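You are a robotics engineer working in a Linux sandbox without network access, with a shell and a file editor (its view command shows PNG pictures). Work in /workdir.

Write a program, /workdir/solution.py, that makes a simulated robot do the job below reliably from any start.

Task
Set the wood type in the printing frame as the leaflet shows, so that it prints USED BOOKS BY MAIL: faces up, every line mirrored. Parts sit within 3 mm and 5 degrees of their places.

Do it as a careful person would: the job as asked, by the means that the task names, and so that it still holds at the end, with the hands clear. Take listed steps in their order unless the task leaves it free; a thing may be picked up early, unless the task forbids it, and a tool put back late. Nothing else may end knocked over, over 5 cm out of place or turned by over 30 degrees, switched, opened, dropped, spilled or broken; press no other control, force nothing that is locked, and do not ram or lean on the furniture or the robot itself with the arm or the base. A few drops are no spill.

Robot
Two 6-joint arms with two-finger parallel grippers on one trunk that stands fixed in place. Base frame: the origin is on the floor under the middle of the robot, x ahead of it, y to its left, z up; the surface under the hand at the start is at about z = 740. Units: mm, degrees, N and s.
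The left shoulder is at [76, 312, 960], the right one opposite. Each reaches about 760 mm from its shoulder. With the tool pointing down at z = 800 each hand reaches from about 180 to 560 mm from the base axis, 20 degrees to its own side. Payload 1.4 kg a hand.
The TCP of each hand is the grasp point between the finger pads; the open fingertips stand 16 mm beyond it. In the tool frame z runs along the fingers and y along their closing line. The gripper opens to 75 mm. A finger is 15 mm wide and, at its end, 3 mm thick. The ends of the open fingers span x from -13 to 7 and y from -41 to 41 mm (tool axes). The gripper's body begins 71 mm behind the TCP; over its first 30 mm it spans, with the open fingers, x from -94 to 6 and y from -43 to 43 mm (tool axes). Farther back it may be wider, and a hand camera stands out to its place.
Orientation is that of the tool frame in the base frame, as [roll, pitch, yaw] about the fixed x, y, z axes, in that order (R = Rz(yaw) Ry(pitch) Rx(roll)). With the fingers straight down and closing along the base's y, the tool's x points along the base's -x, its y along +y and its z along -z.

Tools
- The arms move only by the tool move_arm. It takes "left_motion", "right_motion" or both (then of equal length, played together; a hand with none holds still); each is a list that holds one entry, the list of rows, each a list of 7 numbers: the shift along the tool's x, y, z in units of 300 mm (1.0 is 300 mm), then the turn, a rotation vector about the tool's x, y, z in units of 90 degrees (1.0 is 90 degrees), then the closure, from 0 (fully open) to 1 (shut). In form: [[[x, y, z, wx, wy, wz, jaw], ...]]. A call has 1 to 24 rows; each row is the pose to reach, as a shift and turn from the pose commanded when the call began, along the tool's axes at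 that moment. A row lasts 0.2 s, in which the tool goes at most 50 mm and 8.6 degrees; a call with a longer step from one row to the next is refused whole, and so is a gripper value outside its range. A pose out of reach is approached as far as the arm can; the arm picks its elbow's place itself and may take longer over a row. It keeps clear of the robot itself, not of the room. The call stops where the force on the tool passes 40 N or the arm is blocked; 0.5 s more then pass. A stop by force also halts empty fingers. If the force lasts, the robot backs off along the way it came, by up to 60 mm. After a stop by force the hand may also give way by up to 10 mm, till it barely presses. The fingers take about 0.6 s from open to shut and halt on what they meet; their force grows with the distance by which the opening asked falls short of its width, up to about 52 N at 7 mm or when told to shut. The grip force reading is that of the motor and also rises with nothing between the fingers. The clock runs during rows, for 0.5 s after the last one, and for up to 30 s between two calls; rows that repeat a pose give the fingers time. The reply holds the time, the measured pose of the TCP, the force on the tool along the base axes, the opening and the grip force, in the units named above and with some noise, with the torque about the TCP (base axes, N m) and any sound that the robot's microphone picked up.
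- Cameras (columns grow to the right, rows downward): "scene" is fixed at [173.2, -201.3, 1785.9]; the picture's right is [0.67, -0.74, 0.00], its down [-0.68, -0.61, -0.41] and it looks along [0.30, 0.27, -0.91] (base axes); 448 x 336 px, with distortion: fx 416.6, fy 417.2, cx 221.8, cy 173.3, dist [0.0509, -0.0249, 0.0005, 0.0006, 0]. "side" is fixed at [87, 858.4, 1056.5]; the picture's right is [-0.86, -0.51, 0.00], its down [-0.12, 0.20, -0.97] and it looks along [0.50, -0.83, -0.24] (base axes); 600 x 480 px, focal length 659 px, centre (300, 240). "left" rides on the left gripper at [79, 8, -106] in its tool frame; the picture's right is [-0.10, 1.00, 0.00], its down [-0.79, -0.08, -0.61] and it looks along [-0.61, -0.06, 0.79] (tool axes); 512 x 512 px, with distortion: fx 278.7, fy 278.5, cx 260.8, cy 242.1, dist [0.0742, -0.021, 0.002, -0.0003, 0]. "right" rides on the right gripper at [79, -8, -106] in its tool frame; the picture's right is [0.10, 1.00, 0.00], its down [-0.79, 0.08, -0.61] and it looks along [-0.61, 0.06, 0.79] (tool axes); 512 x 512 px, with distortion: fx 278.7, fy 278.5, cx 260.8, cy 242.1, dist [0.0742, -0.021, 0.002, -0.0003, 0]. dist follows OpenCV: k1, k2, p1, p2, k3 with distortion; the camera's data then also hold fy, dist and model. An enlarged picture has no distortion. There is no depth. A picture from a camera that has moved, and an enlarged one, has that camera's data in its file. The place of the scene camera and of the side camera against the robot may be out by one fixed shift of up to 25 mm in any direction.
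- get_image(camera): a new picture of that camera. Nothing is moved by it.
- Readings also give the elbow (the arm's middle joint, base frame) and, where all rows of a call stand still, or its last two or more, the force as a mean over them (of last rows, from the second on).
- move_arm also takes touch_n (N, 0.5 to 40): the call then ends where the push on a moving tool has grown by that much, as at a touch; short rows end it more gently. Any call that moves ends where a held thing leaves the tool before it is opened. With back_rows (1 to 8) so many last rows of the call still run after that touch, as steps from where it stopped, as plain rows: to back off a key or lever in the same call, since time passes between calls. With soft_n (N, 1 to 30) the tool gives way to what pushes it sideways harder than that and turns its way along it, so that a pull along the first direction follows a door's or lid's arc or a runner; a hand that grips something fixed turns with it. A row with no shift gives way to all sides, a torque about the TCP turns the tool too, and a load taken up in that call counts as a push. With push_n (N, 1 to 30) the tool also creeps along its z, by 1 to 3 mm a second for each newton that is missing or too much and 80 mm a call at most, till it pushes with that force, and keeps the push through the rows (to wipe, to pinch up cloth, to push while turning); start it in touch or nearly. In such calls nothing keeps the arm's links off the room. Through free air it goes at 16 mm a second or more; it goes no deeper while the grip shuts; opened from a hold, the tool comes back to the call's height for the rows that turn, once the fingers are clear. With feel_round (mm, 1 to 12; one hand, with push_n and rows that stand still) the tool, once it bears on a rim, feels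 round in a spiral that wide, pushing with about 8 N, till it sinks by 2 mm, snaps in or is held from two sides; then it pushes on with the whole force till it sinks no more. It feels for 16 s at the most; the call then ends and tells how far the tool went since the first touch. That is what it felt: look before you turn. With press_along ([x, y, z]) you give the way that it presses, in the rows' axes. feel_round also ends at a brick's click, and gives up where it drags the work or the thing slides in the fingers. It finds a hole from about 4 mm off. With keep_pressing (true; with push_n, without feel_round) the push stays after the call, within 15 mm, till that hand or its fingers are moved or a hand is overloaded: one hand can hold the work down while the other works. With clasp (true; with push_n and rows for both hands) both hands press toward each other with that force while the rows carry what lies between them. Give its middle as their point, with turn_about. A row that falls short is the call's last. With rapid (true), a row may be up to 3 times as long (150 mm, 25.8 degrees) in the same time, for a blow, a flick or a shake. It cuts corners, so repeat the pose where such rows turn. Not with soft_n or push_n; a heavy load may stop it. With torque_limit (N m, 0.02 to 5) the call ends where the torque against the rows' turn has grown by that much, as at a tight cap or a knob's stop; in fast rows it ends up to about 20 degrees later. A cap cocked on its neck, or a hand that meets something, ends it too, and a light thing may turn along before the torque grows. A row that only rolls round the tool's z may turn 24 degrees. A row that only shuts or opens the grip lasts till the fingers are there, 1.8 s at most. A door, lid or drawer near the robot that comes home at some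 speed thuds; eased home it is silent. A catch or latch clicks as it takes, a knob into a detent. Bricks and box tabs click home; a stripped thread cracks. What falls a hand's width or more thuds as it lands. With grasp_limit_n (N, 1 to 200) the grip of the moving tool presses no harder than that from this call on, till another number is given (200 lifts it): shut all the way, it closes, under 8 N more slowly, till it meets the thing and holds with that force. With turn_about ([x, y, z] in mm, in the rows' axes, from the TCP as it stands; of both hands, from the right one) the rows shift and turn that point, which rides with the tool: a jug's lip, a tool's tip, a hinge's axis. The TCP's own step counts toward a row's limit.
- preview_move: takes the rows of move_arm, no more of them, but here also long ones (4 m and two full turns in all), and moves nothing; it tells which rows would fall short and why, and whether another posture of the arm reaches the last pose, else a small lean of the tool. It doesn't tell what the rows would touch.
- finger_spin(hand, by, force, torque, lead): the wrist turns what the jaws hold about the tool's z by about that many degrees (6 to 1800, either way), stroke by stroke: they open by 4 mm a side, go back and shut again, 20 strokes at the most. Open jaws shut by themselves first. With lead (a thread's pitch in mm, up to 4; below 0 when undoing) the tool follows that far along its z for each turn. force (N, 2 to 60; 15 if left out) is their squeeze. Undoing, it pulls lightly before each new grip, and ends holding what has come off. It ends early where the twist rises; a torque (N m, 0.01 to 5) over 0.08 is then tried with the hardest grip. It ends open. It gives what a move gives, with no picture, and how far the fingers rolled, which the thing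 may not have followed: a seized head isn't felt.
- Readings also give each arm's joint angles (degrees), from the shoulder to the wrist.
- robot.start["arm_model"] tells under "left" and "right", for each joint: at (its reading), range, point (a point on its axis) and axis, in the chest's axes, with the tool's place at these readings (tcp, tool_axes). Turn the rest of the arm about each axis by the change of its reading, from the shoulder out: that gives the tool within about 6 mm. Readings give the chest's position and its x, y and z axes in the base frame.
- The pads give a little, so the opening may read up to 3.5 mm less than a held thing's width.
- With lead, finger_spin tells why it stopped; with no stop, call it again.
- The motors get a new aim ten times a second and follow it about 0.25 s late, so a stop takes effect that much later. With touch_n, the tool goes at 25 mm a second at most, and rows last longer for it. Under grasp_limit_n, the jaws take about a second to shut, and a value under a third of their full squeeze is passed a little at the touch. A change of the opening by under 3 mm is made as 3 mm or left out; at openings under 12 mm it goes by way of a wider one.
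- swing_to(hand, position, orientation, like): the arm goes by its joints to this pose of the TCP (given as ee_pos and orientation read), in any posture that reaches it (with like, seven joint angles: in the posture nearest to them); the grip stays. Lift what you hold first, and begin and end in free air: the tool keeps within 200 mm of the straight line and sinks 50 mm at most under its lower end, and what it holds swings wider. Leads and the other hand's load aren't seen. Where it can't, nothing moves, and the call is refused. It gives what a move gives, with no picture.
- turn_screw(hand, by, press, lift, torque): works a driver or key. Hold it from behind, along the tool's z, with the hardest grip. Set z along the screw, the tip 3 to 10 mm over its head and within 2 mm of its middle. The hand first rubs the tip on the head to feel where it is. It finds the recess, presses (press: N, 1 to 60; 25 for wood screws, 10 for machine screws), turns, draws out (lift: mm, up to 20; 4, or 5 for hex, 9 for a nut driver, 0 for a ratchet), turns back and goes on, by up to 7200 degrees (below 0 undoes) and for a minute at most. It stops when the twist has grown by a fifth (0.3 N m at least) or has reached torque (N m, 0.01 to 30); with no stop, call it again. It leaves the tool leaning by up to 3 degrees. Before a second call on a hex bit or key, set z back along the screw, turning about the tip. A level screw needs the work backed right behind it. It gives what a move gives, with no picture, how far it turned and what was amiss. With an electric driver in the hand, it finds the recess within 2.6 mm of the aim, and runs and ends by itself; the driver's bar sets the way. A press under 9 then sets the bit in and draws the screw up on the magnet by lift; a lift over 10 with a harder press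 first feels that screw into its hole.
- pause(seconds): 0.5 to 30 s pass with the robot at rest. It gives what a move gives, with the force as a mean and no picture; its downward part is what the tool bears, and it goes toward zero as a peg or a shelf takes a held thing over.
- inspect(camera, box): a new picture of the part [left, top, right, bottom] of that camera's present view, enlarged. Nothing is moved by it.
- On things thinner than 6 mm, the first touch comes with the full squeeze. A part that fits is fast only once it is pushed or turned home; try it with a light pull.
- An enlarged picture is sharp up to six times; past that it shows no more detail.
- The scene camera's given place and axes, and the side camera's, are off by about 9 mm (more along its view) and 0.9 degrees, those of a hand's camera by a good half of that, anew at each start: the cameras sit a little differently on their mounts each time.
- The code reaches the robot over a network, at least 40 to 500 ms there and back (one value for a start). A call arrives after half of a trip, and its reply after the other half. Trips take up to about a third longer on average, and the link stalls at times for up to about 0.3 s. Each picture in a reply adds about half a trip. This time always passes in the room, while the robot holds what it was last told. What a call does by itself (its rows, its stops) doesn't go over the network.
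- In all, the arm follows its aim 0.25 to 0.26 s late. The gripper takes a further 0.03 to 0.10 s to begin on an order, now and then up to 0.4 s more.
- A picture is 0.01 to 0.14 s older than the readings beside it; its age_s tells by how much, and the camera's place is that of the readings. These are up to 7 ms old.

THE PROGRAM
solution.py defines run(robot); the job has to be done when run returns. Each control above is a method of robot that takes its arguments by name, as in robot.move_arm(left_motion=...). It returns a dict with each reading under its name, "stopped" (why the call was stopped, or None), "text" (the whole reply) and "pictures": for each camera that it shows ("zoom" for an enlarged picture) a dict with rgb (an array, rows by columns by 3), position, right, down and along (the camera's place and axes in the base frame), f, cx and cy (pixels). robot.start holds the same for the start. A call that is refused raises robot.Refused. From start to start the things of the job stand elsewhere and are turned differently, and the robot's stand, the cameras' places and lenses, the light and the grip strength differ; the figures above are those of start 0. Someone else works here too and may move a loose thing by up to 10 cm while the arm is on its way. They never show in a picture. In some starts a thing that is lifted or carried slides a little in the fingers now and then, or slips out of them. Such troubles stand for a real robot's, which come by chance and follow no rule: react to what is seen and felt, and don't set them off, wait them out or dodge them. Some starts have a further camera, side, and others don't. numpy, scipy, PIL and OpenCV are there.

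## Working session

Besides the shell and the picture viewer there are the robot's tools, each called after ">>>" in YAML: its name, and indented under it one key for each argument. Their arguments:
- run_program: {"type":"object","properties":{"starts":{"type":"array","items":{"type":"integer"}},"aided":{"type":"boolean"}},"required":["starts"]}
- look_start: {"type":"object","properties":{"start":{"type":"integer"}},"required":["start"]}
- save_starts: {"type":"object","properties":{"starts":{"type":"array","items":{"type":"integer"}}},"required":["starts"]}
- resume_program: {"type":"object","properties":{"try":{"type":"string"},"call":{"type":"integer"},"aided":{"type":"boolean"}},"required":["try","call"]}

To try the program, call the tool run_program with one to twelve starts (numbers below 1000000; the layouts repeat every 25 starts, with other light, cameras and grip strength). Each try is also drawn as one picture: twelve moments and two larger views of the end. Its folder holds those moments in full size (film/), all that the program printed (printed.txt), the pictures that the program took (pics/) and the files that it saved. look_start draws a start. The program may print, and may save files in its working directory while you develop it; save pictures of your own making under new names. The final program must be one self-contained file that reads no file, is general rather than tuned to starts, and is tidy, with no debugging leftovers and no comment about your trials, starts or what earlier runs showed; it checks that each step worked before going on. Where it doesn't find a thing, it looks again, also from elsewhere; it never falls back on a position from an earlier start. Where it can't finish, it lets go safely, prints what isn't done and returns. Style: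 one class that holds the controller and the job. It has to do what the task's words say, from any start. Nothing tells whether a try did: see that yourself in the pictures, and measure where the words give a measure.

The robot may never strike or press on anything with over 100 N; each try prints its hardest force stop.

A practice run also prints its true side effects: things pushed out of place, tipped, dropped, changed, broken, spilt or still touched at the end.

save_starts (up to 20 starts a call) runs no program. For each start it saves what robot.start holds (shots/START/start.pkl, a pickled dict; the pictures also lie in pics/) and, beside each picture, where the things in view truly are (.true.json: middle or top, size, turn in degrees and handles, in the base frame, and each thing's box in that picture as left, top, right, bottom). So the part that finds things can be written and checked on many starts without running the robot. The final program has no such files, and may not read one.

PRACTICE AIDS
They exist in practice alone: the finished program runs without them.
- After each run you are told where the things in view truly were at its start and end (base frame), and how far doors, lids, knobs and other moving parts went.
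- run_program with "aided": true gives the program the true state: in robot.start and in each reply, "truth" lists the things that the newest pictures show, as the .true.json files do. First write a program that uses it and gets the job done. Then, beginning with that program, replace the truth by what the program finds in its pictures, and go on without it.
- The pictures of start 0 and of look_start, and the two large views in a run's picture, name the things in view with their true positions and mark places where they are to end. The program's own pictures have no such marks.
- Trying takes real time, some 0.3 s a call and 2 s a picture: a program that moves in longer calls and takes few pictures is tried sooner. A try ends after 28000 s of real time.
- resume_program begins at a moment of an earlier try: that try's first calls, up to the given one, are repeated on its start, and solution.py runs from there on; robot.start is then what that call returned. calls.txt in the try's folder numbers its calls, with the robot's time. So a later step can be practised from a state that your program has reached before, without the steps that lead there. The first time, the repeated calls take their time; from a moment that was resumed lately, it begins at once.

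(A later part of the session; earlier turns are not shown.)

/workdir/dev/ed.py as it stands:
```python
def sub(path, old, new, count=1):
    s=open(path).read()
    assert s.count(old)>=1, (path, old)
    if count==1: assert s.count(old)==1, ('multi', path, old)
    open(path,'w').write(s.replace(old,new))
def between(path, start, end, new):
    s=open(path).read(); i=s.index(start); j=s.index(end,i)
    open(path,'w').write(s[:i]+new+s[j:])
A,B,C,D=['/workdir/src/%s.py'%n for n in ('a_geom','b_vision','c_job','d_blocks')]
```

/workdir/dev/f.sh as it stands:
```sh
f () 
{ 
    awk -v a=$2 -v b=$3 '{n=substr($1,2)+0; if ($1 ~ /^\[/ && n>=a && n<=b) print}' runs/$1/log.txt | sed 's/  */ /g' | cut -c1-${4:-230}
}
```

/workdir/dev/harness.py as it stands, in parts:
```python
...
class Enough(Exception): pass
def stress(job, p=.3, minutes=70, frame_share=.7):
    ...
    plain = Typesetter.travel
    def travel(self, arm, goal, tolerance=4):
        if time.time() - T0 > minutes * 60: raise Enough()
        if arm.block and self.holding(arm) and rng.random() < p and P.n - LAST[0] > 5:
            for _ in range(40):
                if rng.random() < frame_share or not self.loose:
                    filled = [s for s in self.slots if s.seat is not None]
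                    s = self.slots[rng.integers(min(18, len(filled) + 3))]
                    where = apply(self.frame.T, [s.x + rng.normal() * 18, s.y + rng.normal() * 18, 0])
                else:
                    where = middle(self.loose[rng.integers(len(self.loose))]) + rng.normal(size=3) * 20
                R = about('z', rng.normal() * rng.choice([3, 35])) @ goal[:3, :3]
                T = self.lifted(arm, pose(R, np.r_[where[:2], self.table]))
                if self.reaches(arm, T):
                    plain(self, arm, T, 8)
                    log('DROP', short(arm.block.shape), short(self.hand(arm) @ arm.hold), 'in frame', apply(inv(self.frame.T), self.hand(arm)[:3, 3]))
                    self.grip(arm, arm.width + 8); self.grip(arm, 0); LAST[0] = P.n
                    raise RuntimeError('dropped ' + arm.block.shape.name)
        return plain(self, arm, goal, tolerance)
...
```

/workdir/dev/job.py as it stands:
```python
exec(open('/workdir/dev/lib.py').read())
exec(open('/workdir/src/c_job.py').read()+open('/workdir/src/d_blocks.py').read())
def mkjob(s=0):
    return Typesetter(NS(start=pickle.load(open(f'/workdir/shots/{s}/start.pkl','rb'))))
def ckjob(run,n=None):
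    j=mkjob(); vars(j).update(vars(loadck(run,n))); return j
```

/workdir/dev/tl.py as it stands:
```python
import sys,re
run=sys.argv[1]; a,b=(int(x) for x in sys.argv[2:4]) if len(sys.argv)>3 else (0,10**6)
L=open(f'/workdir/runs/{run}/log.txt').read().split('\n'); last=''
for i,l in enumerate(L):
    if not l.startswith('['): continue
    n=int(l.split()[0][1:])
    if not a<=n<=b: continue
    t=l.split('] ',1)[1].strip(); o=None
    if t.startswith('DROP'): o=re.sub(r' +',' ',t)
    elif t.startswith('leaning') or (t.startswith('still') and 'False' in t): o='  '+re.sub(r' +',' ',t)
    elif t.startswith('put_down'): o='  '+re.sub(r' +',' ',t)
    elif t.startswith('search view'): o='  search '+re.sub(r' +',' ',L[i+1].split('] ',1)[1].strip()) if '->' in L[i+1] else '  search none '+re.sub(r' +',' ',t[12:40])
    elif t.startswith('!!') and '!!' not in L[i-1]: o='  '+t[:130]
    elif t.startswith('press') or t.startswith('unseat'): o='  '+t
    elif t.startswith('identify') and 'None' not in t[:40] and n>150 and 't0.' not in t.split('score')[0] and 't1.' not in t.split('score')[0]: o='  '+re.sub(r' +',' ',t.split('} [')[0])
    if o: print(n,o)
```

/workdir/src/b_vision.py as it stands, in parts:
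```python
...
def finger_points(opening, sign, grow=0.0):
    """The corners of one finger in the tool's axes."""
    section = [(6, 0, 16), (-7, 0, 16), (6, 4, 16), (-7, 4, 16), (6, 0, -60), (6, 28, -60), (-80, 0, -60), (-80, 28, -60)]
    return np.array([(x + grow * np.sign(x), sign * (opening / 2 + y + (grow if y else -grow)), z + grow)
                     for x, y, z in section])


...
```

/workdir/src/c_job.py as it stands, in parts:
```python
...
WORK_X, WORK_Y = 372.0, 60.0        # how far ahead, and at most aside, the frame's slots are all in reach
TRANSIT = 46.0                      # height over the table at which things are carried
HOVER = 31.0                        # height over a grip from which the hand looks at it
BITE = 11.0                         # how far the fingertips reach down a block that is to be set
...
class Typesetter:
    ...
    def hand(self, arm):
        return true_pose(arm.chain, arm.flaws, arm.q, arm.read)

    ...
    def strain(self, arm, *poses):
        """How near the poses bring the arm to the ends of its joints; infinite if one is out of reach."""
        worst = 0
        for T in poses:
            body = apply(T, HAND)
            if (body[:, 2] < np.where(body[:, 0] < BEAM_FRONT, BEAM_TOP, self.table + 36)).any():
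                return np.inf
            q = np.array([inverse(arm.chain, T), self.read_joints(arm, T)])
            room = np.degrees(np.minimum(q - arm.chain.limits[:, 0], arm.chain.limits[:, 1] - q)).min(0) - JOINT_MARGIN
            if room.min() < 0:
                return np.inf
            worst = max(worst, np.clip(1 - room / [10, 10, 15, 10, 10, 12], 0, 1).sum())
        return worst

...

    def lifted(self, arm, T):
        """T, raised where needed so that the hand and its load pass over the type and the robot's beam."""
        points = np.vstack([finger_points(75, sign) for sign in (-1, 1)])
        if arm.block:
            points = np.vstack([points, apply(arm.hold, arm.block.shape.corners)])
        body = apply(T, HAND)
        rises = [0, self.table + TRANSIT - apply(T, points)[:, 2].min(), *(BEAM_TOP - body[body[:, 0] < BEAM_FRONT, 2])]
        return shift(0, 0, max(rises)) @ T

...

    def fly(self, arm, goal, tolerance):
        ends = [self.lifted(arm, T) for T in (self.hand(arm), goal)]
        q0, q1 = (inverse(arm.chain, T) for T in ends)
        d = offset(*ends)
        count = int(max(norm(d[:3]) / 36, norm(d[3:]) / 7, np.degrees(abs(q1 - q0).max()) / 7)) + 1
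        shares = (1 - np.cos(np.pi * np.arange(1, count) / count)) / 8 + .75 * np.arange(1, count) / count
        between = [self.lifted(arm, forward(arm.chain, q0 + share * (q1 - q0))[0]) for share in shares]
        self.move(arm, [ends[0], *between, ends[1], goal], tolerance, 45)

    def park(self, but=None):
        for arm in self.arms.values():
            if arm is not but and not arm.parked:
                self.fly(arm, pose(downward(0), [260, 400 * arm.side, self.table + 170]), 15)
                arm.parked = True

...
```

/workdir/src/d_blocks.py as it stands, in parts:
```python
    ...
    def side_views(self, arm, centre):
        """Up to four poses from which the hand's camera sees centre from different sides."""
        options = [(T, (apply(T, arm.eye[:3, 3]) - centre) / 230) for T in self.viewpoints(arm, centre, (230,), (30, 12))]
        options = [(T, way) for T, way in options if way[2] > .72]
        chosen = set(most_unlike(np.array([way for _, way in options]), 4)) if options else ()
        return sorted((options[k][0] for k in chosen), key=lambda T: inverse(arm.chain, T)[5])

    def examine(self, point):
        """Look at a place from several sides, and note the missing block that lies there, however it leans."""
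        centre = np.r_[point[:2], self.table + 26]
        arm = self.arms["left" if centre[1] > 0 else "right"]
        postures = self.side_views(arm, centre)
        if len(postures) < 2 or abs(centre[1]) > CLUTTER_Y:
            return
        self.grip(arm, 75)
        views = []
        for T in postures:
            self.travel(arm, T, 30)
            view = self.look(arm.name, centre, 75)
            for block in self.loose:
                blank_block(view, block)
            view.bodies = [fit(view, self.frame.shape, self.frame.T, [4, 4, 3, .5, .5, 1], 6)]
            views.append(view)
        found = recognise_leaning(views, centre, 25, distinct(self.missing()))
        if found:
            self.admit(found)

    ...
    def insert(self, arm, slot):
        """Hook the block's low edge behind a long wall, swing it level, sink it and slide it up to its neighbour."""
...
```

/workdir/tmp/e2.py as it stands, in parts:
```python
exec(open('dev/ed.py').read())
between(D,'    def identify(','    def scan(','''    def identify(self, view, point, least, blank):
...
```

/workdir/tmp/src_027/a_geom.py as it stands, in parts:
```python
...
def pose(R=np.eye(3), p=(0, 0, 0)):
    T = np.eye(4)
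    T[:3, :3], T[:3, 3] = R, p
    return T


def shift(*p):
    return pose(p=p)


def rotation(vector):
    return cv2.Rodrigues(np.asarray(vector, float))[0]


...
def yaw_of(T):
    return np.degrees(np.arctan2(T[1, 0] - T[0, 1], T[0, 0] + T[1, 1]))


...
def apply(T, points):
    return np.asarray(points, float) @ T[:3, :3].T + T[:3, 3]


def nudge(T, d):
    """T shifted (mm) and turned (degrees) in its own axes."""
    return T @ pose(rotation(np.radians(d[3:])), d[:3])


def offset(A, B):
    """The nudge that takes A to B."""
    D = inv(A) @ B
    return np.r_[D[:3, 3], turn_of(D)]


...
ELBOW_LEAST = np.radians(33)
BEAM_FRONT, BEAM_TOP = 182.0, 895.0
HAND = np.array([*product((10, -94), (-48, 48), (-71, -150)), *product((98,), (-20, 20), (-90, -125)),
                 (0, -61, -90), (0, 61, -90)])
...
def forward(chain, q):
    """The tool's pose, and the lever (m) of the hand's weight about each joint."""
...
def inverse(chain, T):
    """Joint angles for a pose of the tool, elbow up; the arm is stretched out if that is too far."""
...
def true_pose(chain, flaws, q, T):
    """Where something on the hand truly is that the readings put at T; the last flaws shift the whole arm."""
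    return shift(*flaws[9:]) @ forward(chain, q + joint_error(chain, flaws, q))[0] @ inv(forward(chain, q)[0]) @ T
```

```bash
cd /workdir && . dev/f.sh; grep -n "held up\|blocked" runs/028_start9/log.txt runs/028_start3/log.txt | grep "drive\|move\|insert\|align\|examine\|pick" | cut -c1-150; python3 dev/tl.py 028_start9 | cut -c1-170 | grep -v put_down
```

```text
runs/028_start9/log.txt:1183:[582 1301s]    !! examine RuntimeError('the left hand is held up')
runs/028_start3/log.txt:2913:[1409 2568s]   !! drive RuntimeError('the left arm stopped: stopped in row 3 (left hand): the arm was blocked; the comman
127 DROP star <[475.3 400.5 788.6] y-8.1 t0.8> in frame [ -1.8 346.3 70.5]
146   still large B False 0.53 [-0.1 0.4 0.3]
168   leaning [162, 164, 166, 168] [478.8 398.2 766. ] [star,large B] -> {shape=star T=<[475.2 389.2 767.6] y165.4 t1.0> score=0.77 gain=1230.13} 19 s
179   leaning [173, 175, 177, 179] [418.4 84.2 766. ] [large B] -> None 10 s
190   leaning [184, 186, 188, 190] [308.9 48.2 766. ] [large B] -> None 10 s
200   leaning [194, 196, 198, 200] [472.4 199.7 766. ] [large B] -> None 9 s
255   leaning [249, 251, 253, 255] [478.2 343.2 766. ] [large B] -> None 7 s
266   leaning [260, 262, 264, 266] [557.8 279.5 766. ] [large B] -> None 7 s
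276   leaning [270, 272, 274, 276] [476. 274.5 766. ] [large B] -> None 7 s
286   leaning [280, 282, 284, 286] [554. 345.8 766. ] [large B] -> None 6 s
296   leaning [290, 292, 294, 296] [455.2 401.2 766. ] [large B] -> {shape=large B T=<[474.5 395.4 742.7] y-86.4 t1.0> score=0.93 gain=393.64} 8 s
307 DROP star <[305.5 198.6 789.5] y-23.1 t8.7> in frame [-112.1 108.7 74.1]
309   !! insert RuntimeError('dropped star')
348   leaning [342, 344, 346, 348] [313.8 222.8 766. ] [star] -> {shape=star T=<[316.2 232.6 756.4] y54.3 t90.0> score=0.82 gain=1051.23} 9 s
363 DROP star <[357.5 118.2 786.5] y-85.7 t0.5> in frame [-43.8 46.9 68.4]
403   leaning [397, 399, 401, 403] [356.9 114.2 766. ] [star] -> {shape=star T=<[357. 117. 754.4] y79.7 t31.8> score=0.85 gain=1012.88} 9 s
582   !! examine RuntimeError('the left hand is held up')
705 DROP large K <[335.7 67.9 792.5] y63.3 t9.0> in frame [-40.5 -7.9 77.1]
707   !! insert RuntimeError('dropped large K')
738   leaning [732, 734, 736, 738] [364.9 79.5 766. ] [large K] -> {shape=large K T=<[351.6 77.6 772.6] y47.8 t90.1> score=0.77 gain=1575.59} 13 s
764   leaning [758, 760, 762, 764] [368.6 -90.9 766. ] [large K] -> {shape=large K T=<[371.5 -92.9 739.7] y-151.1 t0.9> score=0.94 gain=643.19} 13 s
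901 DROP L <[382.5 109.9 791.1] y-7.1 t9.0> in frame [-12.2 44.3 75.7]
903   !! insert RuntimeError('dropped L')
931   leaning [925, 927, 929, 931] [382.8 103.4 766. ] [L] -> {shape=L T=<[381.2 109.5 769.2] y-7.3 t0.8> score=0.92 gain=692.81} 12 s
1052   !! drive RuntimeError('the left arm stopped: stopped in row 5 (left hand): the held thing left the tool; the commanded pose is now
1099 DROP blank <[374.5 74.3 785.6] y-105.2 t0.5> in frame [-8.2 6.2 67.6]
1102   !! drive RuntimeError('the right arm stopped: stopped in row 2 (right hand): the held thing left the tool; the commanded pose is n
1125   leaning [1119, 1121, 1123, 1125] [382.4 85. 766. ] [blank] -> {shape=blank T=<[381.5 72.7 789.7] ty73.1 t0.2> score=0.93 gain=840.76} 9 s
1174 DROP blank <[341.6 7.9 788.6] y-14.4 t8.3> in frame [-27.4 -56.8 75.4]
1176   !! insert RuntimeError('dropped blank')
1205   leaning [1199, 1201, 1203, 1205] [343.3 9.9 766. ] [blank] -> {shape=blank T=<[340.9 3.7 791.3] ty-176.5 t0.7> score=0.93 gain=843.66} 9 s
1237 DROP blank <[338.3 69.3 790.1] y-12.6 t9.1> in frame [-43.6 -6.9 74.7]
1239   !! insert RuntimeError('dropped blank')
1268   leaning [1262, 1264, 1266, 1268] [344.8 68.5 766. ] [blank] -> {shape=blank T=<[339.3 60.4 790.6] ty165.4 t0.6> score=0.94 gain=816.04} 9 s
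1326 DROP B <[349.9 105.7 789.2] y-5.9 t8.9> in frame [-45.2 38.6 74.7]
1328   !! insert RuntimeError('dropped B')
1349   leaning [1343, 1345, 1347, 1349] [354. 100.1 766. ] [B] -> {shape=B T=<[353.7 112.8 768.9] y-3.6 t0.6> score=0.92 gain=672.81} 14 s
```

```bash
cd /workdir && ls runs/028_start10 | grep -v ck_ ; grep -n "^ *11\(38\|39\|40\)\b\|^ *192[345]\b" runs/028_start10/calls.txt | cut -c1-600; . dev/f.sh; f 028_start3 1395 1412; f 028_start9 572 582
```

```text
calls.txt
film
film.png
log.txt
pics
printed.txt
solution.py
v
1138:1138 2039.6 s move_arm
1139:1139 2043.4 s move_arm
1140:1140 2045.2 s move_arm
1923:1923 3673.3 s move_arm
1924:1924 3677.6 s move_arm
1925:1925 3678.8 s move_arm
[1395 2551s] drive left 1 <[406.2 93.8 783.1] ty64.0 t0.0> miss [-13. 0.2 -3.3] [-0.6 3. -0.4] lead [36.5 -2.3 0.4 -0.2 -9.1 0.9] F [-10.8, -2.5, 1.5] w 46.7
[1396 2552s] drive left 1 <[407.2 94.1 779.3] ty64.0 t0.0> miss [-13.2 -0.5 0.3] [-0.3 2.9 -0.4] lead [ 49.4 -2.6 3.8 0.4 -12. 1.4] F [-15.5, -0.4, 4.1] w 46.7
[1397 2553s] drive left 1 <[408. 93.8 782.4] ty64.0 t0.0> miss [-11. 0.6 -2.2] [-0.2 2.7 -0.8] lead [ 62.5 -2. 3.7 0.7 -14.9 1.8] F [-14.2, -1.9, 0.7] w 46.7
[1398 2555s] drive left 1 <[411. 94.5 779.3] ty64.0 t0.0> miss [-12.8 0.3 -0.5] [-0.2 3.1 -1.1] lead [ 73.4 -2.6 6. 0.8 -17.6 2.6] F [-21.2, -1.4, 10.4] w 46.7
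[1399 2556s] drive left 1 <[412.2 94.9 785.8] ty64.0 t0.0> miss [-7.2 0.8 -6.4] [ 0.5 1.5 -1.6] lead [ 86.1 -2.9 6.6 0.9 -20.6 3.7] F [-19.7, -1.3, 7.8] w 46.7
[1400 2557s] drive left 1 <[418.9 95.6 784.9] ty64.0 t0.0> miss [-0.4 1.7 -4.8] [ 0.4 -0.4 -2. ] lead [ 93.3 -3.6 13.1 0.1 -22.2 5.1] F [-18.8, -0.3, 3.3] w 46.7
[1401 2558s] drive left 1 <[432.5 97.1 782.4] ty64.0 t0.0> miss [ 1.5 1.3 -1.4] [ 0.9 -0.7 -1.6] lead [ 93.7 -5.3 17.9 -0.7 -21.8 7. ] F [-17.8, 0.1, 5.7] w 47.1
[1402 2559s] drive left 1 <[448. 98. 785.] ty64.0 t0.0> miss [ 0.5 1.6 -1.4] [ 0.2 -0.3 -0.4] lead [ 92.2 -6.5 19.3 -1.9 -21.1 8.3] F [-17.2, -1.2, -4.0] w 47.1
[1403 2561s] drive left 1 <[462.5 98.8 780.5] ty64.0 t0.0> miss [-2.6 0.9 3. ] [ 0.6 0.4 -0.2] lead [ 91.7 -8.1 20.8 -2.3 -20.7 8.7] F [-19.5, -1.0, 2.6] w 47.1
[1404 2562s] drive left 1 <[473.9 98.9 785.4] ty64.0 t0.0> miss [-4. 1.1 -1.6] [ 0.3 1. -0.1] lead [ 94.3 -8.9 17.8 -2.8 -21.2 8.8] F [-18.5, 1.4, 4.4] w 47.1
[1405 2563s] drive left 1 <[483.9 98.9 786.8] ty64.0 t0.0> miss [-2. 0.2 -3.3] [ 0.4 0.3 -0.3] lead [ 98.3 -10. 19.5 -3. -22.2 8.8] F [-19.3, 2.7, 4.2] w 47.1
[1406 2564s] drive left 1 <[495.8 98.1 786.4] ty64.0 t0.0> miss [ 2.6 0.3 -1.8] [ 0.3 -0.8 -0.1] lead [100.3 -10.2 22.8 -3.4 -22.5 9. ] F [-21.6, 1.3, 0.1] w 47.1
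[1407 2566s] drive left 1 <[512.4 97.2 781.6] ty64.0 t0.0> miss [0.7 0.9 3.1] [ 0. -0.3 0.3] lead [ 97.7 -10.5 24.7 -3.8 -21.7 8.9] F [-18.7, 0.0, -0.1] w 47.1
[1408 2567s] drive left 1 <[526.9 96.3 781.6] ty64.0 t0.0> miss [-3.8 0.9 2.3] [ 0.3 0.8 -0.1] lead [ 97. -11.4 21.6 -3.8 -21.4 8.7] F [-20.3, 0.5, 3.7] w 47.1
[1409 2568s] STOP stopped in row 3 (left hand): the arm was blocked; the commanded pose is now the measured one
[1409 2568s] !! drive RuntimeError('the left arm stopped: stopped in row 3 (left hand): the arm was blocked; the commanded pose is now the measured one')
[1410 2569s] drive left 1 <[525.8 95.4 784.6] ty62.4 t2.3> miss [1.5 0.2 1.5] [ 0.1 -0.1 0.3] lead [ 0.3 0. 1.5 -0.1 -0.2 -0.2] F [-2.8, 0.5, 0.2] w 47.1
[1411 2570s] grip left (57.0,) 57.0 0.0
[1411 2570s] !! draw_frame RuntimeError('the left arm stopped: stopped in row 3 (left hand): the arm was blocked; the commanded pose is now the measured one')
[1411 2570s] CK take_stock
[1411 2570s] take_stock
[1411 2570s] free_hands
[1412 2571s] grip left (63.0,) 63.1 0.0
[573 1284s] drive right 18 <[ 260. -400. 910.] ty0.0 t0.0> miss [ 2. 1.1 -1.4] [-0.1 -0.1 -0.2] lead [-1.9 -0.9 2.2 -0. 0.1 0. ] F [-0.1, 0.3, -1.1] w 51.6
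[574 1288s] drive left 17 <[232.2 141.4 888.8] ty-103.5 t16.0> miss [ 0. -0.4 0.6] [-0.1 -0.2 -0.1] lead [-0.3 -0.3 -0.4 -0.1 0.2 -0.1] F [0.7, -0.4, -0.1] w 75.0
[575 1288s] look left [223.7 145.1 766. ] 75 f 647
[576 1293s] drive left 10 <[230.5 113.8 885. ] ty-63.5 t0.0> miss [ 0.3 -0.9 0. ] [-0.2 0.3 -0.2] lead [-0.6 0.5 -0.5 0.1 -0.2 0.1] F [-0.7, 0.6, 0.4] w 75.0
[577 1293s] look left [223.7 145.1 766. ] 75 f 644
[578 1296s] SHORT ["left hand out of reach, approached as far as the arm can: row 5 (row 5: the arm would meet the robot's body; short by 10.0 mm and 5.0 degrees)"]
[578 1296s] drive left 10 <[170.3 134.2 850.1] ty-23.5 t16.0> miss [ 32.8 -12.8 21.3] [ -3.4 11.1 -24.3] lead [ 0. 0. 0. -0. 0. 0.] F [1.4, -0.2, 0.1] w 75.0
[579 1297s] SHORT ["left hand out of reach, approached as far as the arm can: row 1 (row 1: the arm would meet the robot's body; short by 10.0 mm and 7.0 degrees)"]
[579 1297s] drive left 1 <[170.3 134.2 850.1] ty-23.5 t16.0> miss [ 32.8 -12.7 21.2] [ -3.3 11.2 -24.3] lead [ 0. 0. 0. 0. -0. -0.] F [1.3, -1.8, 0.2] w 75.0
[580 1298s] SHORT ["left hand out of reach, approached as far as the arm can: row 1 (row 1: the arm would meet the robot's body; short by 10.0 mm and 7.0 degrees)"]
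[580 1298s] drive left 1 <[170.3 134.2 850.1] ty-23.5 t16.0> miss [ 32.8 -12.7 21.2] [ -3.3 11.2 -24.3] lead [ 0. 0. 0. 0. -0. -0.] F [0.1, -1.2, 1.5] w 75.0
[581 1299s] SHORT ["left hand out of reach, approached as far as the arm can: row 1 (row 1: the arm would meet the robot's body; short by 10.0 mm and 7.0 degrees)"]
[581 1299s] drive left 1 <[170.3 134.2 850.1] ty-23.5 t16.0> miss [ 32.7 -12.7 21.2] [ -3.3 11.2 -24.3] lead [ 0. 0. 0. 0. -0. -0.] F [0.9, -0.9, 0.2] w 75.0
[582 1301s] drive left 1 <[202.9 121.4 871.3] ty-48.3 t6.1> miss [ 0. -0. -0.] [ 0. -0. -0.] lead [-0. -0. -0. -0. 0. 0.] F [1.3, -0.4, -0.5] w 75.0
[582 1301s] !! examine RuntimeError('the left hand is held up')
[582 1301s] !! put_down RuntimeError('the left hand is held up')
[582 1301s] !! advance RuntimeError('the left hand is held up')
[582 1301s] CK take_stock
[582 1301s] take_stock
[582 1301s] free_hands
```

```bash
cd /workdir && cat > dev/t45.py <<'E'
exec(open('/workdir/dev/job.py').read())
for n,idx in ((1138,9),(1923,15)):
    j=ckjob('028_start10',n); arm=j.arms['right']; slot=j.slots[idx]
    print(slot.shape.name,'frame',j.frame.T[:3,3],yaw_of(j.frame.T),'q',np.degrees(arm.q))
    class Stop(Exception): pass
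    def move(arm,poses,tol,step):
        for T in poses:
            B=apply(T@arm.hold,arm.block.shape.corners); H=apply(T,HAND); k=H[:,2].argmin()
            print(T[:3,3],'q',np.degrees(inverse(arm.chain,T)),'block low',round(B[:,2].min()),'body low',H[k],'strain',round(j.strain(arm,T),2))
        raise Stop
    j.move=move; j.park=lambda but=None:None
    try: j.insert(arm,slot)
    except Stop: pass
    print(np.degrees(arm.chain.limits).T)
E
python3 dev/t45.py; . dev/f.sh; f 028_start10 1141 1168 | grep "look\|seat" | head -30
```

```text
large O frame [378.81 -17.67 740.01] -112.76129978242817 q [  5.2  69.4  33.9  79.3  71.5 -81.9]
[ 560.61 -245.71  812.47] q [  4.76  60.54  50.51  66.53  71.1  -81.04] block low 786 body low [ 573.08 -368.79  865.41] strain inf
[ 552.56 -224.01  813.91] q [  7.77  57.65  55.67  62.74  72.6  -76.64] block low 787 body low [ 562.08 -346.15  869.54] strain 0.72
[ 541.13 -199.99  815.37] q [ 11.2   54.34  61.58  58.4   74.3  -71.62] block low 788 body low [ 507.2  -316.59  873.31] strain 0.17
[ 525.84 -174.64  816.73] q [ 15.    50.67  68.11  53.6   76.19 -66.07] block low 789 body low [ 487.58 -289.    876.41] strain 0
[ 506.64 -149.3   817.84] q [ 19.07  46.75  75.11  48.47  78.21 -60.12] block low 789 body low [ 463.39 -261.37  878.46] strain 0
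[ 483.98 -125.42  818.54] q [ 23.28  42.7   82.34  43.16  80.3  -53.97] block low 789 body low [ 435.31 -235.24  879.15] strain 0
[ 458.85 -104.23  818.76] q [ 27.48  38.64  89.58  37.84  82.39 -47.82] block low 789 body low [ 404.58 -211.99  878.31] strain 0
[432.62 -86.6  818.48] q [ 31.55  34.72  96.57  32.71  84.41 -41.88] block low 788 body low [ 372.87 -192.52  876.06] strain 0
[406.74 -72.84 817.78] q [ 35.35  31.06 103.11  27.91  86.3  -36.32] block low 788 body low [ 341.93 -177.18  872.7 ] strain 0
[382.53 -62.77 816.77] q [ 38.79  27.75 109.01  23.57  88.01 -31.3 ] block low 787 body low [ 313.24 -165.77  868.68] strain 0
[360.95 -55.86 815.6 ] q [ 41.79  24.85 114.18  19.78  89.5  -26.91] block low 786 body low [ 287.87 -157.73  864.43] strain 0
[360.95 -55.86 813.6 ] q [ 41.79  25.11 114.34  19.36  89.5  -26.91] block low 784 body low [ 287.87 -157.73  862.43] strain 0
[[-148.  -88.    2.  -88.    2. -118.]
 [ 173.  118.  175.   88.  178.  118.]]
blank frame [378.81 -17.67 740.01] -112.76129978242817 q [ -0.6  72.9  27.5  71.6  75.9 -46.6]
[ 589.46 -300.5   812.4 ] q [ -1.23  62.51  47.16  57.43  75.46 -46.02] block low 786 body low [ 520.17 -403.3   864.7 ] strain inf
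[ 582.22 -268.11  814.45] q [  2.59  59.54  52.41  54.5   76.72 -43.99] block low 788 body low [ 485.92 -345.42  867.86] strain inf
[ 570.51 -232.71  816.48] q [  6.92  56.18  58.37  51.19  78.14 -41.71] block low 790 body low [ 476.42 -312.28  870.52] strain 0.47
[ 553.52 -195.72  818.32] q [ 11.68  52.47  64.93  47.54  79.7  -39.19] block low 791 body low [ 461.79 -277.71  872.79] strain 0
[ 530.92 -159.03  819.8 ] q [ 16.79  48.49  71.97  43.62  81.38 -36.48] block low 792 body low [ 441.64 -243.58  874.42] strain 0
[ 503.07 -124.68  820.76] q [ 22.13  44.35  79.31  39.53  83.13 -33.66] block low 793 body low [ 416.28 -211.91  875.19] strain 0
[471.07 -94.51 821.1 ] q [ 27.53  40.14  86.76  35.38  84.91 -30.8 ] block low 793 body low [ 386.77 -184.48  874.97] strain 0
[436.57 -69.83 820.78] q [ 32.87  35.99  94.1   31.29  86.66 -27.98] block low 793 body low [ 354.72 -162.55  873.76] strain 0
[401.52 -51.2  819.84] q [ 37.98  32.02 101.14  27.37  88.34 -25.28] block low 791 body low [ 322.04 -146.62  871.63] strain 0
[367.77 -38.44 818.38] q [ 42.74  28.31 107.7   23.72  89.91 -22.76] block low 790 body low [ 290.56 -136.43  868.81] strain 0
[336.81 -30.76 816.58] q [ 47.07  24.95 113.66  20.4   91.33 -20.47] block low 788 body low [ 261.74 -131.12  865.53] strain 0
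[309.59 -27.03 814.6 ] q [ 50.88  21.98 118.91  17.48  92.58 -18.45] block low 786 body low [ 236.48 -129.51  862.09] strain 0
[309.59 -27.03 812.6 ] q [ 50.88  22.25 119.08  17.04  92.58 -18.45] block low 784 body low [ 236.48 -129.51  860.09] strain 0
[[-148.  -88.    2.  -88.    2. -118.]
 [ 173.  118.  175.   88.  178.  118.]]
[1143 2050s] look right [ 371.8 -283.3 784.8] 50 f 676
[1150 2062s] look scene [430. 0. 740.] 300 f 605
[1151 2062s] look scene [377.6 -16.4 740.8] 150 f 1192
[1152 2062s] look scene [430. 0. 740.] 420 f 432
[1153 2062s] look scene [476.8 269.5 756.2] 60 f 2358
[1154 2062s] look scene [ 479. -238.1 754.9] 60 f 2362
[1155 2062s] look scene [ 589.8 -290.9 753.7] 60 f 2365
[1156 2062s] look scene [476.1 341.1 758. ] 60 f 2358
[1157 2062s] look scene [ 559.4 -381.4 755.3] 60 f 2372
[1158 2062s] look scene [ 639.9 -309.8 753.3] 60 f 2369
[1159 2062s] look scene [ 640.3 -381.9 752.8] 60 f 2369
[1160 2062s] look scene [637.4 198.5 756. ] 60 f 2365
[1161 2062s] look scene [ 371.5 -282. 750. ] 60 f 2365
[1162 2062s] look scene [378.8 -17.7 740. ] 145 f 1237
[1162 2062s] seat slot(star,-67,59) ok [0.3 0.1 0.4 0.5 0.6 0.2] 1.0 face 0.88
[1162 2062s] seat slot(D,-38,59) ok [ 0.7 -0.1 -0.1 0.9 0.3 -0.3] 0.98 face 0.77
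[1162 2062s] seat slot(E,-14,59) ok [ 0.6 0. -0.1 -0.1 0.4 -0.2] 1.0 face 0.81
[1162 2062s] seat slot(S,9,59) ok [ 0.9 -0. 0. 0.3 0.3 -0.2] 0.9 face 0.8
[1162 2062s] seat slot(U,35,59) ok [ 0.8 0. 0.3 0.2 0.1 -0.3] 0.99 face 0.77
[1162 2062s] seat slot(star,65,59) None [ 0.5 -0.1 -0.1 0.2 0. -0.1] 0.11 face 0.77
[1162 2062s] look_into slot(star,65,59)
[1164 2076s] look right [ 407.7 -100.3 759. ] 90 f 474
[1164 2076s] seat slot(star,65,59) None [ 1.2 -0. 0.1 0.1 0.1 -0.1] 0.01 face 0.77
[1168 2089s] look left [ 407.7 -100.3 759. ] 90 f 493
[1168 2089s] seat slot(star,65,59) None [ 0.5 -0. -0. 0.1 0. -0.5] 0.0 face 0.77
[1168 2089s] seat slot(large S,-68,0) ok [0.8 0.1 0.5 0.2 1. 0. ] 1.0 face 0.86
[1168 2089s] seat slot(large K,-38,0) ok [ 0.9 -0. -0.3 0.3 0.5 0.3] 1.0 face 0.87
[1168 2089s] seat slot(large O,-4,0) ok [1.3 0.2 0.3 0.2 0.4 0.4] 1.0 face 0.87
[1168 2089s] seat slot(large O,32,0) None [-0.2 0.1 0.1 -0.3 -0.1 0.4] 0.24 face 0.87
[1168 2089s] seat slot(large B,65,0) None [ 0.1 0. 0.1 -0.2 -0.1 0. ] 0.05 face 0.87
```

```bash
cd /workdir && cat > dev/t45.py <<'E'
exec(open('/workdir/dev/job.py').read())
for n,idx in ((1138,9),(1923,15)):
    j=ckjob('028_start10',n); arm=j.arms['right']; slot=j.slots[idx]
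    print('q',np.degrees(arm.q),'inv(read)',np.degrees(inverse(arm.chain,arm.read)),'inv(cmd)',np.degrees(inverse(arm.chain,arm.command)),'\nflaws',arm.flaws,'lead',arm.lead, 'read',arm.read[:3,3],'true',j.hand(arm)[:3,3])
    class Stop(Exception): pass
    def move_arm(right_motion):
        for r in right_motion[0]:
            T=nudge(arm.command,np.array(r[:6])*[300,300,300,90,90,90]); q=inverse(arm.chain,T)
            print(T[:3,3],'q',np.degrees(q),'true',true_pose(arm.chain,arm.flaws,q,T)[:3,3])
        raise Stop
    j.robot=NS(move_arm=move_arm); j.park=lambda but=None:None
    try: j.insert(arm,slot)
    except Stop: pass
E
python3 dev/t45.py
```

```text
q [  5.2  69.4  33.9  79.3  71.5 -81.9] inv(read) [  5.24  69.69  33.25  79.65  71.5  -81.85] inv(cmd) [  5.07  69.09  34.26  78.9   71.35 -81.93] 
flaws [ -0.65   0.28   0.08  -5.67  -0.41   0.64  -0.37   2.16  -2.39 -19.86  -0.09   3.08] lead [ 0.66 -0.97  0.68  0.18 -0.34 -0.1 ] read [ 559.2 -242.9  810.4] true [ 560.61 -245.71  809.51]
[ 559.77 -243.9   814.08] q [  5.07  69.06  33.64  79.55  71.36 -81.93] true [ 561.24 -246.76  813.28]
[ 551.82 -223.34  815.3 ] q [  7.96  64.64  41.95  74.15  72.85 -77.65] true [ 553.2  -225.05  814.72]
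[ 540.56 -200.62  816.49] q [ 11.26  60.24  50.12  68.66  74.56 -72.76] true [ 541.77 -201.03  816.19]
[ 525.53 -176.7   817.51] q [ 14.91  55.75  58.39  62.98  76.43 -67.35] true [ 526.49 -175.68  817.55]
[ 506.7  -152.88  818.22] q [ 18.8   51.19  66.75  57.13  78.43 -61.58] true [ 507.29 -150.34  818.66]
[ 484.54 -130.51  818.46] q [ 22.82  46.63  75.08  51.23  80.48 -55.6 ] true [ 484.64 -126.45  819.37]
[ 460.01 -110.81  818.18] q [ 26.82  42.17  83.2   45.42  82.51 -49.64] true [ 459.51 -105.27  819.59]
[434.44 -94.56 817.37] q [ 30.68  37.93  90.93  39.87  84.46 -43.89] true [433.27 -87.64 819.31]
[409.28 -82.04 816.11] q [ 34.27  34.01  98.06  34.71  86.26 -38.52] true [407.4  -73.88 818.6 ]
[385.79 -73.04 814.57] q [ 37.5   30.5  104.44  30.06  87.87 -33.68] true [383.19 -63.8  817.59]
[364.88 -67.01 812.9 ] q [ 40.31  27.46 110.    26.    89.26 -29.46] true [361.61 -56.89 816.43]
[364.88 -67.01 810.88] q [ 40.31  27.71 110.16  25.59  89.26 -29.46] true [361.61 -56.89 814.43]
[364.88 -67.01 810.88] q [ 40.31  27.71 110.16  25.59  89.26 -29.46] true [361.61 -56.89 814.43]
[364.88 -67.01 810.88] q [ 40.31  27.71 110.16  25.59  89.26 -29.46] true [361.61 -56.89 814.43]
[364.88 -67.01 810.88] q [ 40.31  27.71 110.16  25.59  89.26 -29.46] true [361.61 -56.89 814.43]
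q [ -0.6  72.9  27.5  71.6  75.9 -46.6] inv(read) [ -0.52  73.35  26.61  72.09  75.88 -46.6 ] inv(cmd) [ -0.59  72.69  27.86  70.57  75.7  -46.6 ] 
flaws [ -0.65   0.28   0.08  -5.67  -0.41   0.64  -0.37   2.16  -2.39 -19.86  -0.09   3.08] lead [ 3.23 -0.09  0.39  0.17 -0.93 -0.03] read [ 588.2 -295.5  807.6] true [ 589.46 -300.5   808.4 ]
[ 591.34 -295.62  812.03] q [ -0.59  72.85  26.61  71.66  75.7  -46.61] true [ 592.63 -300.65  813.12]
[ 584.12 -264.67  814.  ] q [  3.09  67.52  36.73  66.25  76.98 -44.74] true [ 585.41 -268.26  815.17]
[ 572.46 -230.9   815.91] q [  7.24  62.76  45.61  61.44  78.43 -42.63] true [ 573.71 -232.87  817.2 ]
[ 555.63 -195.69  817.58] q [ 11.82  58.06  54.26  56.72  80.01 -40.31] true [ 556.72 -195.89  819.04]
[ 533.35 -160.88  818.86] q [ 16.71  53.32  62.91  51.97  81.71 -37.82] true [ 534.12 -159.2   820.52]
[ 506.01 -128.46  819.58] q [ 21.81  48.58  71.54  47.22  83.46 -35.24] true [ 506.27 -124.85  821.48]
[ 474.7  -100.19  819.64] q [ 26.96  43.9   80.05  42.51  85.23 -32.64] true [474.27 -94.69 821.81]
[441.04 -77.31 819.01] q [ 32.03  39.36  88.27  37.95  86.95 -30.09] true [439.78 -70.02 821.48]
[406.95 -60.32 817.74] q [ 36.87  35.07  96.05  33.61  88.59 -27.66] true [404.73 -51.4  820.52]
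[374.21 -49.   815.96] q [ 41.36  31.1  103.24  29.59  90.1  -25.41] true [370.98 -38.64 819.06]
[344.27 -42.54 813.84] q [ 45.41  27.52 109.71  25.96  91.45 -23.39] true [340.02 -30.96 817.24]
[318.03 -39.83 811.55] q [ 48.97  24.38 115.4   22.76  92.62 -21.62] true [312.81 -27.24 815.25]
[318.03 -39.82 809.53] q [ 48.97  24.65 115.56  22.34  92.62 -21.62] true [312.81 -27.24 813.25]
[318.03 -39.82 809.53] q [ 48.97  24.65 115.56  22.34  92.62 -21.62] true [312.81 -27.24 813.25]
[318.03 -39.82 809.53] q [ 48.97  24.65 115.56  22.34  92.62 -21.62] true [312.81 -27.24 813.25]
[318.03 -39.82 809.53] q [ 48.97  24.65 115.56  22.34  92.62 -21.62] true [312.81 -27.24 813.25]
```

```bash
cd /workdir && cat > tmp/e3.py <<'E'
exec(open('dev/ed.py').read())
between(C,'    def lifted(','    def travel(','''    def lifted(self, arm, T, extra=0.0):
        """T, raised where needed so that the hand and its load pass over the type and the robot's beam."""
        points = np.vstack([finger_points(75, sign) for sign in (-1, 1)])
        if arm.block:
            points = np.vstack([points, apply(arm.hold, arm.block.shape.corners)])
        body = apply(T, HAND)
        rises = [0, self.table + TRANSIT + extra - apply(T, points)[:, 2].min(), *(BEAM_TOP - body[body[:, 0] < BEAM_FRONT, 2])]
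        return shift(0, 0, max(rises)) @ T

''')
between(C,'    def fly(','    def park(','''    def fly(self, arm, goal, tolerance):
        """Go to goal in an arch: the faster the arm moves, the lower it may sag."""
        ends = [self.lifted(arm, T) for T in (self.hand(arm), goal)]
        q0, q1 = (inverse(arm.chain, T) for T in ends)
        d = offset(*ends)
        count = int(max(norm(d[:3]) / 25, norm(d[3:]) / 5, np.degrees(abs(q1 - q0).max()) / 4.7)) + 1
        between = [self.lifted(arm, forward(arm.chain, q0 + (q1 - q0) * np.sin(phase / 2) ** 2)[0],
                               min(ARCH, 3 * count) * np.sin(phase)) for phase in np.pi * np.arange(1, count) / count]
        self.move(arm, [ends[0], *between, ends[1], goal], tolerance, 45)

''')
sub(C,'''TRANSIT = 46.0                      # height over the table at which things are carried
''','''TRANSIT, ARCH = 46.0, 25.0          # height over the table at which things are carried, and how much more at speed
''')
sub(A,'BEAM_FRONT, BEAM_TOP = 182.0, 895.0','TRUNK_FRONT, BEAM_FRONT, BEAM_TOP = 135.0, 182.0, 895.0')
sub(C,'''            if (body[:, 2] < np.where(body[:, 0] < BEAM_FRONT, BEAM_TOP, self.table + 36)).any():
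                return np.inf''','''            if ((body[:, 0] < TRUNK_FRONT) | (body[:, 2] < np.where(body[:, 0] < BEAM_FRONT, BEAM_TOP, self.table + 36))).any():
                return np.inf''')
sub(D,'self.travel(arm, T, 30)','self.travel(arm, T, 100)')
E
python3 tmp/e3.py; cat > dev/t46.py <<'E'
exec(open('/workdir/dev/job.py').read())
import re
for run,n,name in (('028_start11',978,'right'),('028_start9',582,'left'),('028_start10',457,'left'),('027_start10',253,'left')):
    j=ckjob(run,n); arm=j.arms[name]; B=apply(j.hand(arm),HAND); print(run,j.hand(arm)[:3,3],B[np.argsort(B[:,0])[:2]], apply(arm.read,HAND)[:,0].min())
j=ckjob('028_start11',978); j.frame.T=pose(np.eye(3),[372,0,740])
for x in (200,230,260,300,372,480,560,635,660):
    print(x,[len(j.side_views(j.arms['left'],np.array([x,y,766.]))) for y in (0,60,140,250,350,420)])
E
python3 dev/t46.py
```

```text
028_start11 [ 210.8  -118.52  855.23] [[ 171.55 -212.4   943.26]
 [ 172.6  -106.99  956.37]] 169.48509811229442
028_start9 [202.94 121.42 871.26] [[115.58 170.2  996.23]
 [117.61 173.31 961.43]] 109.67133485424928
028_start10 [223.02  86.82 859.07] [[ 162.34   93.07  949.07]
 [ 165.4    -1.87 1008.92]] 144.64635458192453
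027_start10 [ 208.72 -149.95  862.38] [[ 105.84 -126.63  933.46]
 [ 105.96 -126.42 1012.46]] 80.37173784752748
200 [4, 4, 4, 3, 4, 4]
230 [4, 4, 4, 4, 4, 4]
260 [4, 4, 4, 4, 4, 4]
300 [4, 4, 4, 4, 4, 4]
372 [4, 4, 4, 4, 4, 4]
480 [4, 4, 4, 4, 4, 4]
560 [4, 4, 4, 4, 4, 4]
635 [4, 4, 4, 4, 4, 4]
660 [4, 4, 4, 4, 4, 4]
```

```bash
cd /workdir && cat > dev/t46.py <<'E'
exec(open('/workdir/dev/job.py').read())
for run,n,name in (('028_start11',978,'right'),('028_start9',582,'left'),('028_start10',457,'left'),('027_start10',253,'left')):
    j=ckjob(run,n); arm=j.arms[name]; c=arm.chain
    T=np.eye(4); pts=[]
    for axis,point,angle in zip(c.axes,c.points,arm.q-c.at):
        pts.append(apply(T,point)); R=rotation(axis*angle); T=T@pose(R,point-R@point)
    print(run,name,np.degrees(arm.q),'tcp',arm.read[:3,3],'cam',(arm.read@arm.eye)[:3,3],'body',apply(arm.read,[-94,0,-100])); print('   ',*[p.round() for p in pts[1:]],'wrist',apply(T,c.wrist))
E
python3 dev/t46.py; . dev/f.sh; f 028_start10 444 457 | grep drive
```

```text
028_start11 right [ 45.1   9.2 124.4  48.   74.5 -23.8] tcp [ 206.  -115.1  857.3] cam [ 205.59 -210.19  950.68] body [261.81 -45.15 961.36]
    [  74. -286.  960.] [ 104. -256. 1221.] [ 258. -101. 1095.] [ 285.  -75. 1020.] [249. -97. 987.] wrist [ 256.84 -102.61 1021.23]
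028_start9 left [ 55.7   6.2 123.9  50.4  95.2   6.5] tcp [197.5 116.2 871. ] cam [144.54 174.89 977.2 ] body [251.95  39.25 970.75]
    [ 71. 283. 960.] [  88.  260. 1222.] [ 215.   73. 1110.] [ 237.   41. 1036.] [ 217.   76. 1001.] wrist [ 214.5    73.7  1036.42]
028_start10 left [ 62.3  10.4 121.3  43.4  90.1 -33.2] tcp [208.9  68.3 859. ] cam [219.83 154.27 959.31] body [195.76 -17.44 965.35]
    [ 69. 282. 960.] [  91.  240. 1220.] [ 195.   43. 1102.] [ 216.    2. 1031.] [199.  35. 993.] wrist [ 197.91   37.18 1027.83]
027_start10 left [ 80.1  48.   63.   63.7  89.9 -84.8] tcp [ 185.9 -170.1  865.6] cam [ 262.72 -147.1   971.16] body [  93.56 -185.28  965.99]
    [ 63. 280. 960.] [  97.   87. 1137.] [ 140. -159. 1105.] [ 148. -205. 1035.] [ 142. -169.  996.] wrist [ 141.21 -166.25 1031.31]
[444 788s] drive right 16 <[ 260. -400. 910.] ty0.0 t0.0> miss [ 0.6 1.1 -0.2] [ 0.2 -0.3 -0.6] lead [-0.3 -1.3 1.8 -0.1 0.3 0.2] F [0.9, -0.6, 0.0] w 52.1
[446 795s] drive left 25 <[255. 71.6 859.2] ty-156.5 t0.0> miss [ 0.6 -0.5 -1. ] [-0.3 -0.2 0.5] lead [-0.2 -0.9 0.8 0.1 0. -0.2] F [0.2, -0.1, 0.6] w 74.9
[448 798s] drive left 14 <[209.6 83.5 859.2] ty-76.5 t0.0> miss [13.4 3.5 -0.2] [ 0.2 0. -19.5] lead [ 0. 0. 0. 0. -0. 0.] F [-0.5, 1.2, 0.3] w 74.9
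[449 799s] drive left 1 <[209.6 83.5 859.2] ty-76.5 t0.0> miss [13.4 3.5 -0.2] [ 0.2 0. -19.5] lead [ 0. 0. 0. 0. -0. 0.] F [0.2, 0.2, 0.2] w 74.9
[450 800s] drive left 1 <[209.6 83.5 859.2] ty-76.5 t0.0> miss [13.4 3.5 -0.2] [ 0.2 0. -19.5] lead [ 0. 0. 0. 0. -0. 0.] F [-0.9, 0.8, 0.2] w 74.9
[451 801s] drive left 1 <[209.6 83.5 859.2] ty-76.5 t0.0> miss [13.5 3.5 -0.2] [ 0.2 0. -19.5] lead [ 0. 0. 0. 0. -0. 0.] F [-0.7, 0.5, 0.1] w 74.9
[453 803s] drive left 13 <[171.2 51.9 850.3] ty-36.5 t16.0> miss [51.8 34.9 8.7] [ -0.9 16.8 -59.1] lead [ 0. 0. 0. 0. -0. 0.] F [0.6, 0.4, -0.2] w 74.9
[454 804s] drive left 1 <[171.2 51.9 850.3] ty-36.5 t16.0> miss [51.8 34.9 8.7] [ -0.9 16.8 -59.1] lead [ 0. 0. 0. 0. -0. 0.] F [0.3, -0.4, -0.8] w 74.9
[455 804s] drive left 1 <[171.2 51.9 850.3] ty-36.5 t16.0> miss [51.8 34.9 8.7] [ -1. 16.7 -59.1] lead [ 0. 0. 0. 0. -0. 0.] F [-0.2, 0.1, 0.5] w 74.9
[456 805s] drive left 1 <[171.2 51.9 850.3] ty-36.5 t16.0> miss [51.8 34.9 8.7] [ -1. 16.7 -59.1] lead [ 0. 0. 0. 0. -0. 0.] F [-0.9, -0.2, -0.3] w 74.9
[457 807s] drive left 1 <[223. 86.8 859. ] ty-96.0 t0.1> miss [ 0. -0. 0.1] [-0. 0. -0.] lead [-0. 0. -0.1 0. -0. 0. ] F [-0.5, 0.7, 0.4] w 74.9
```

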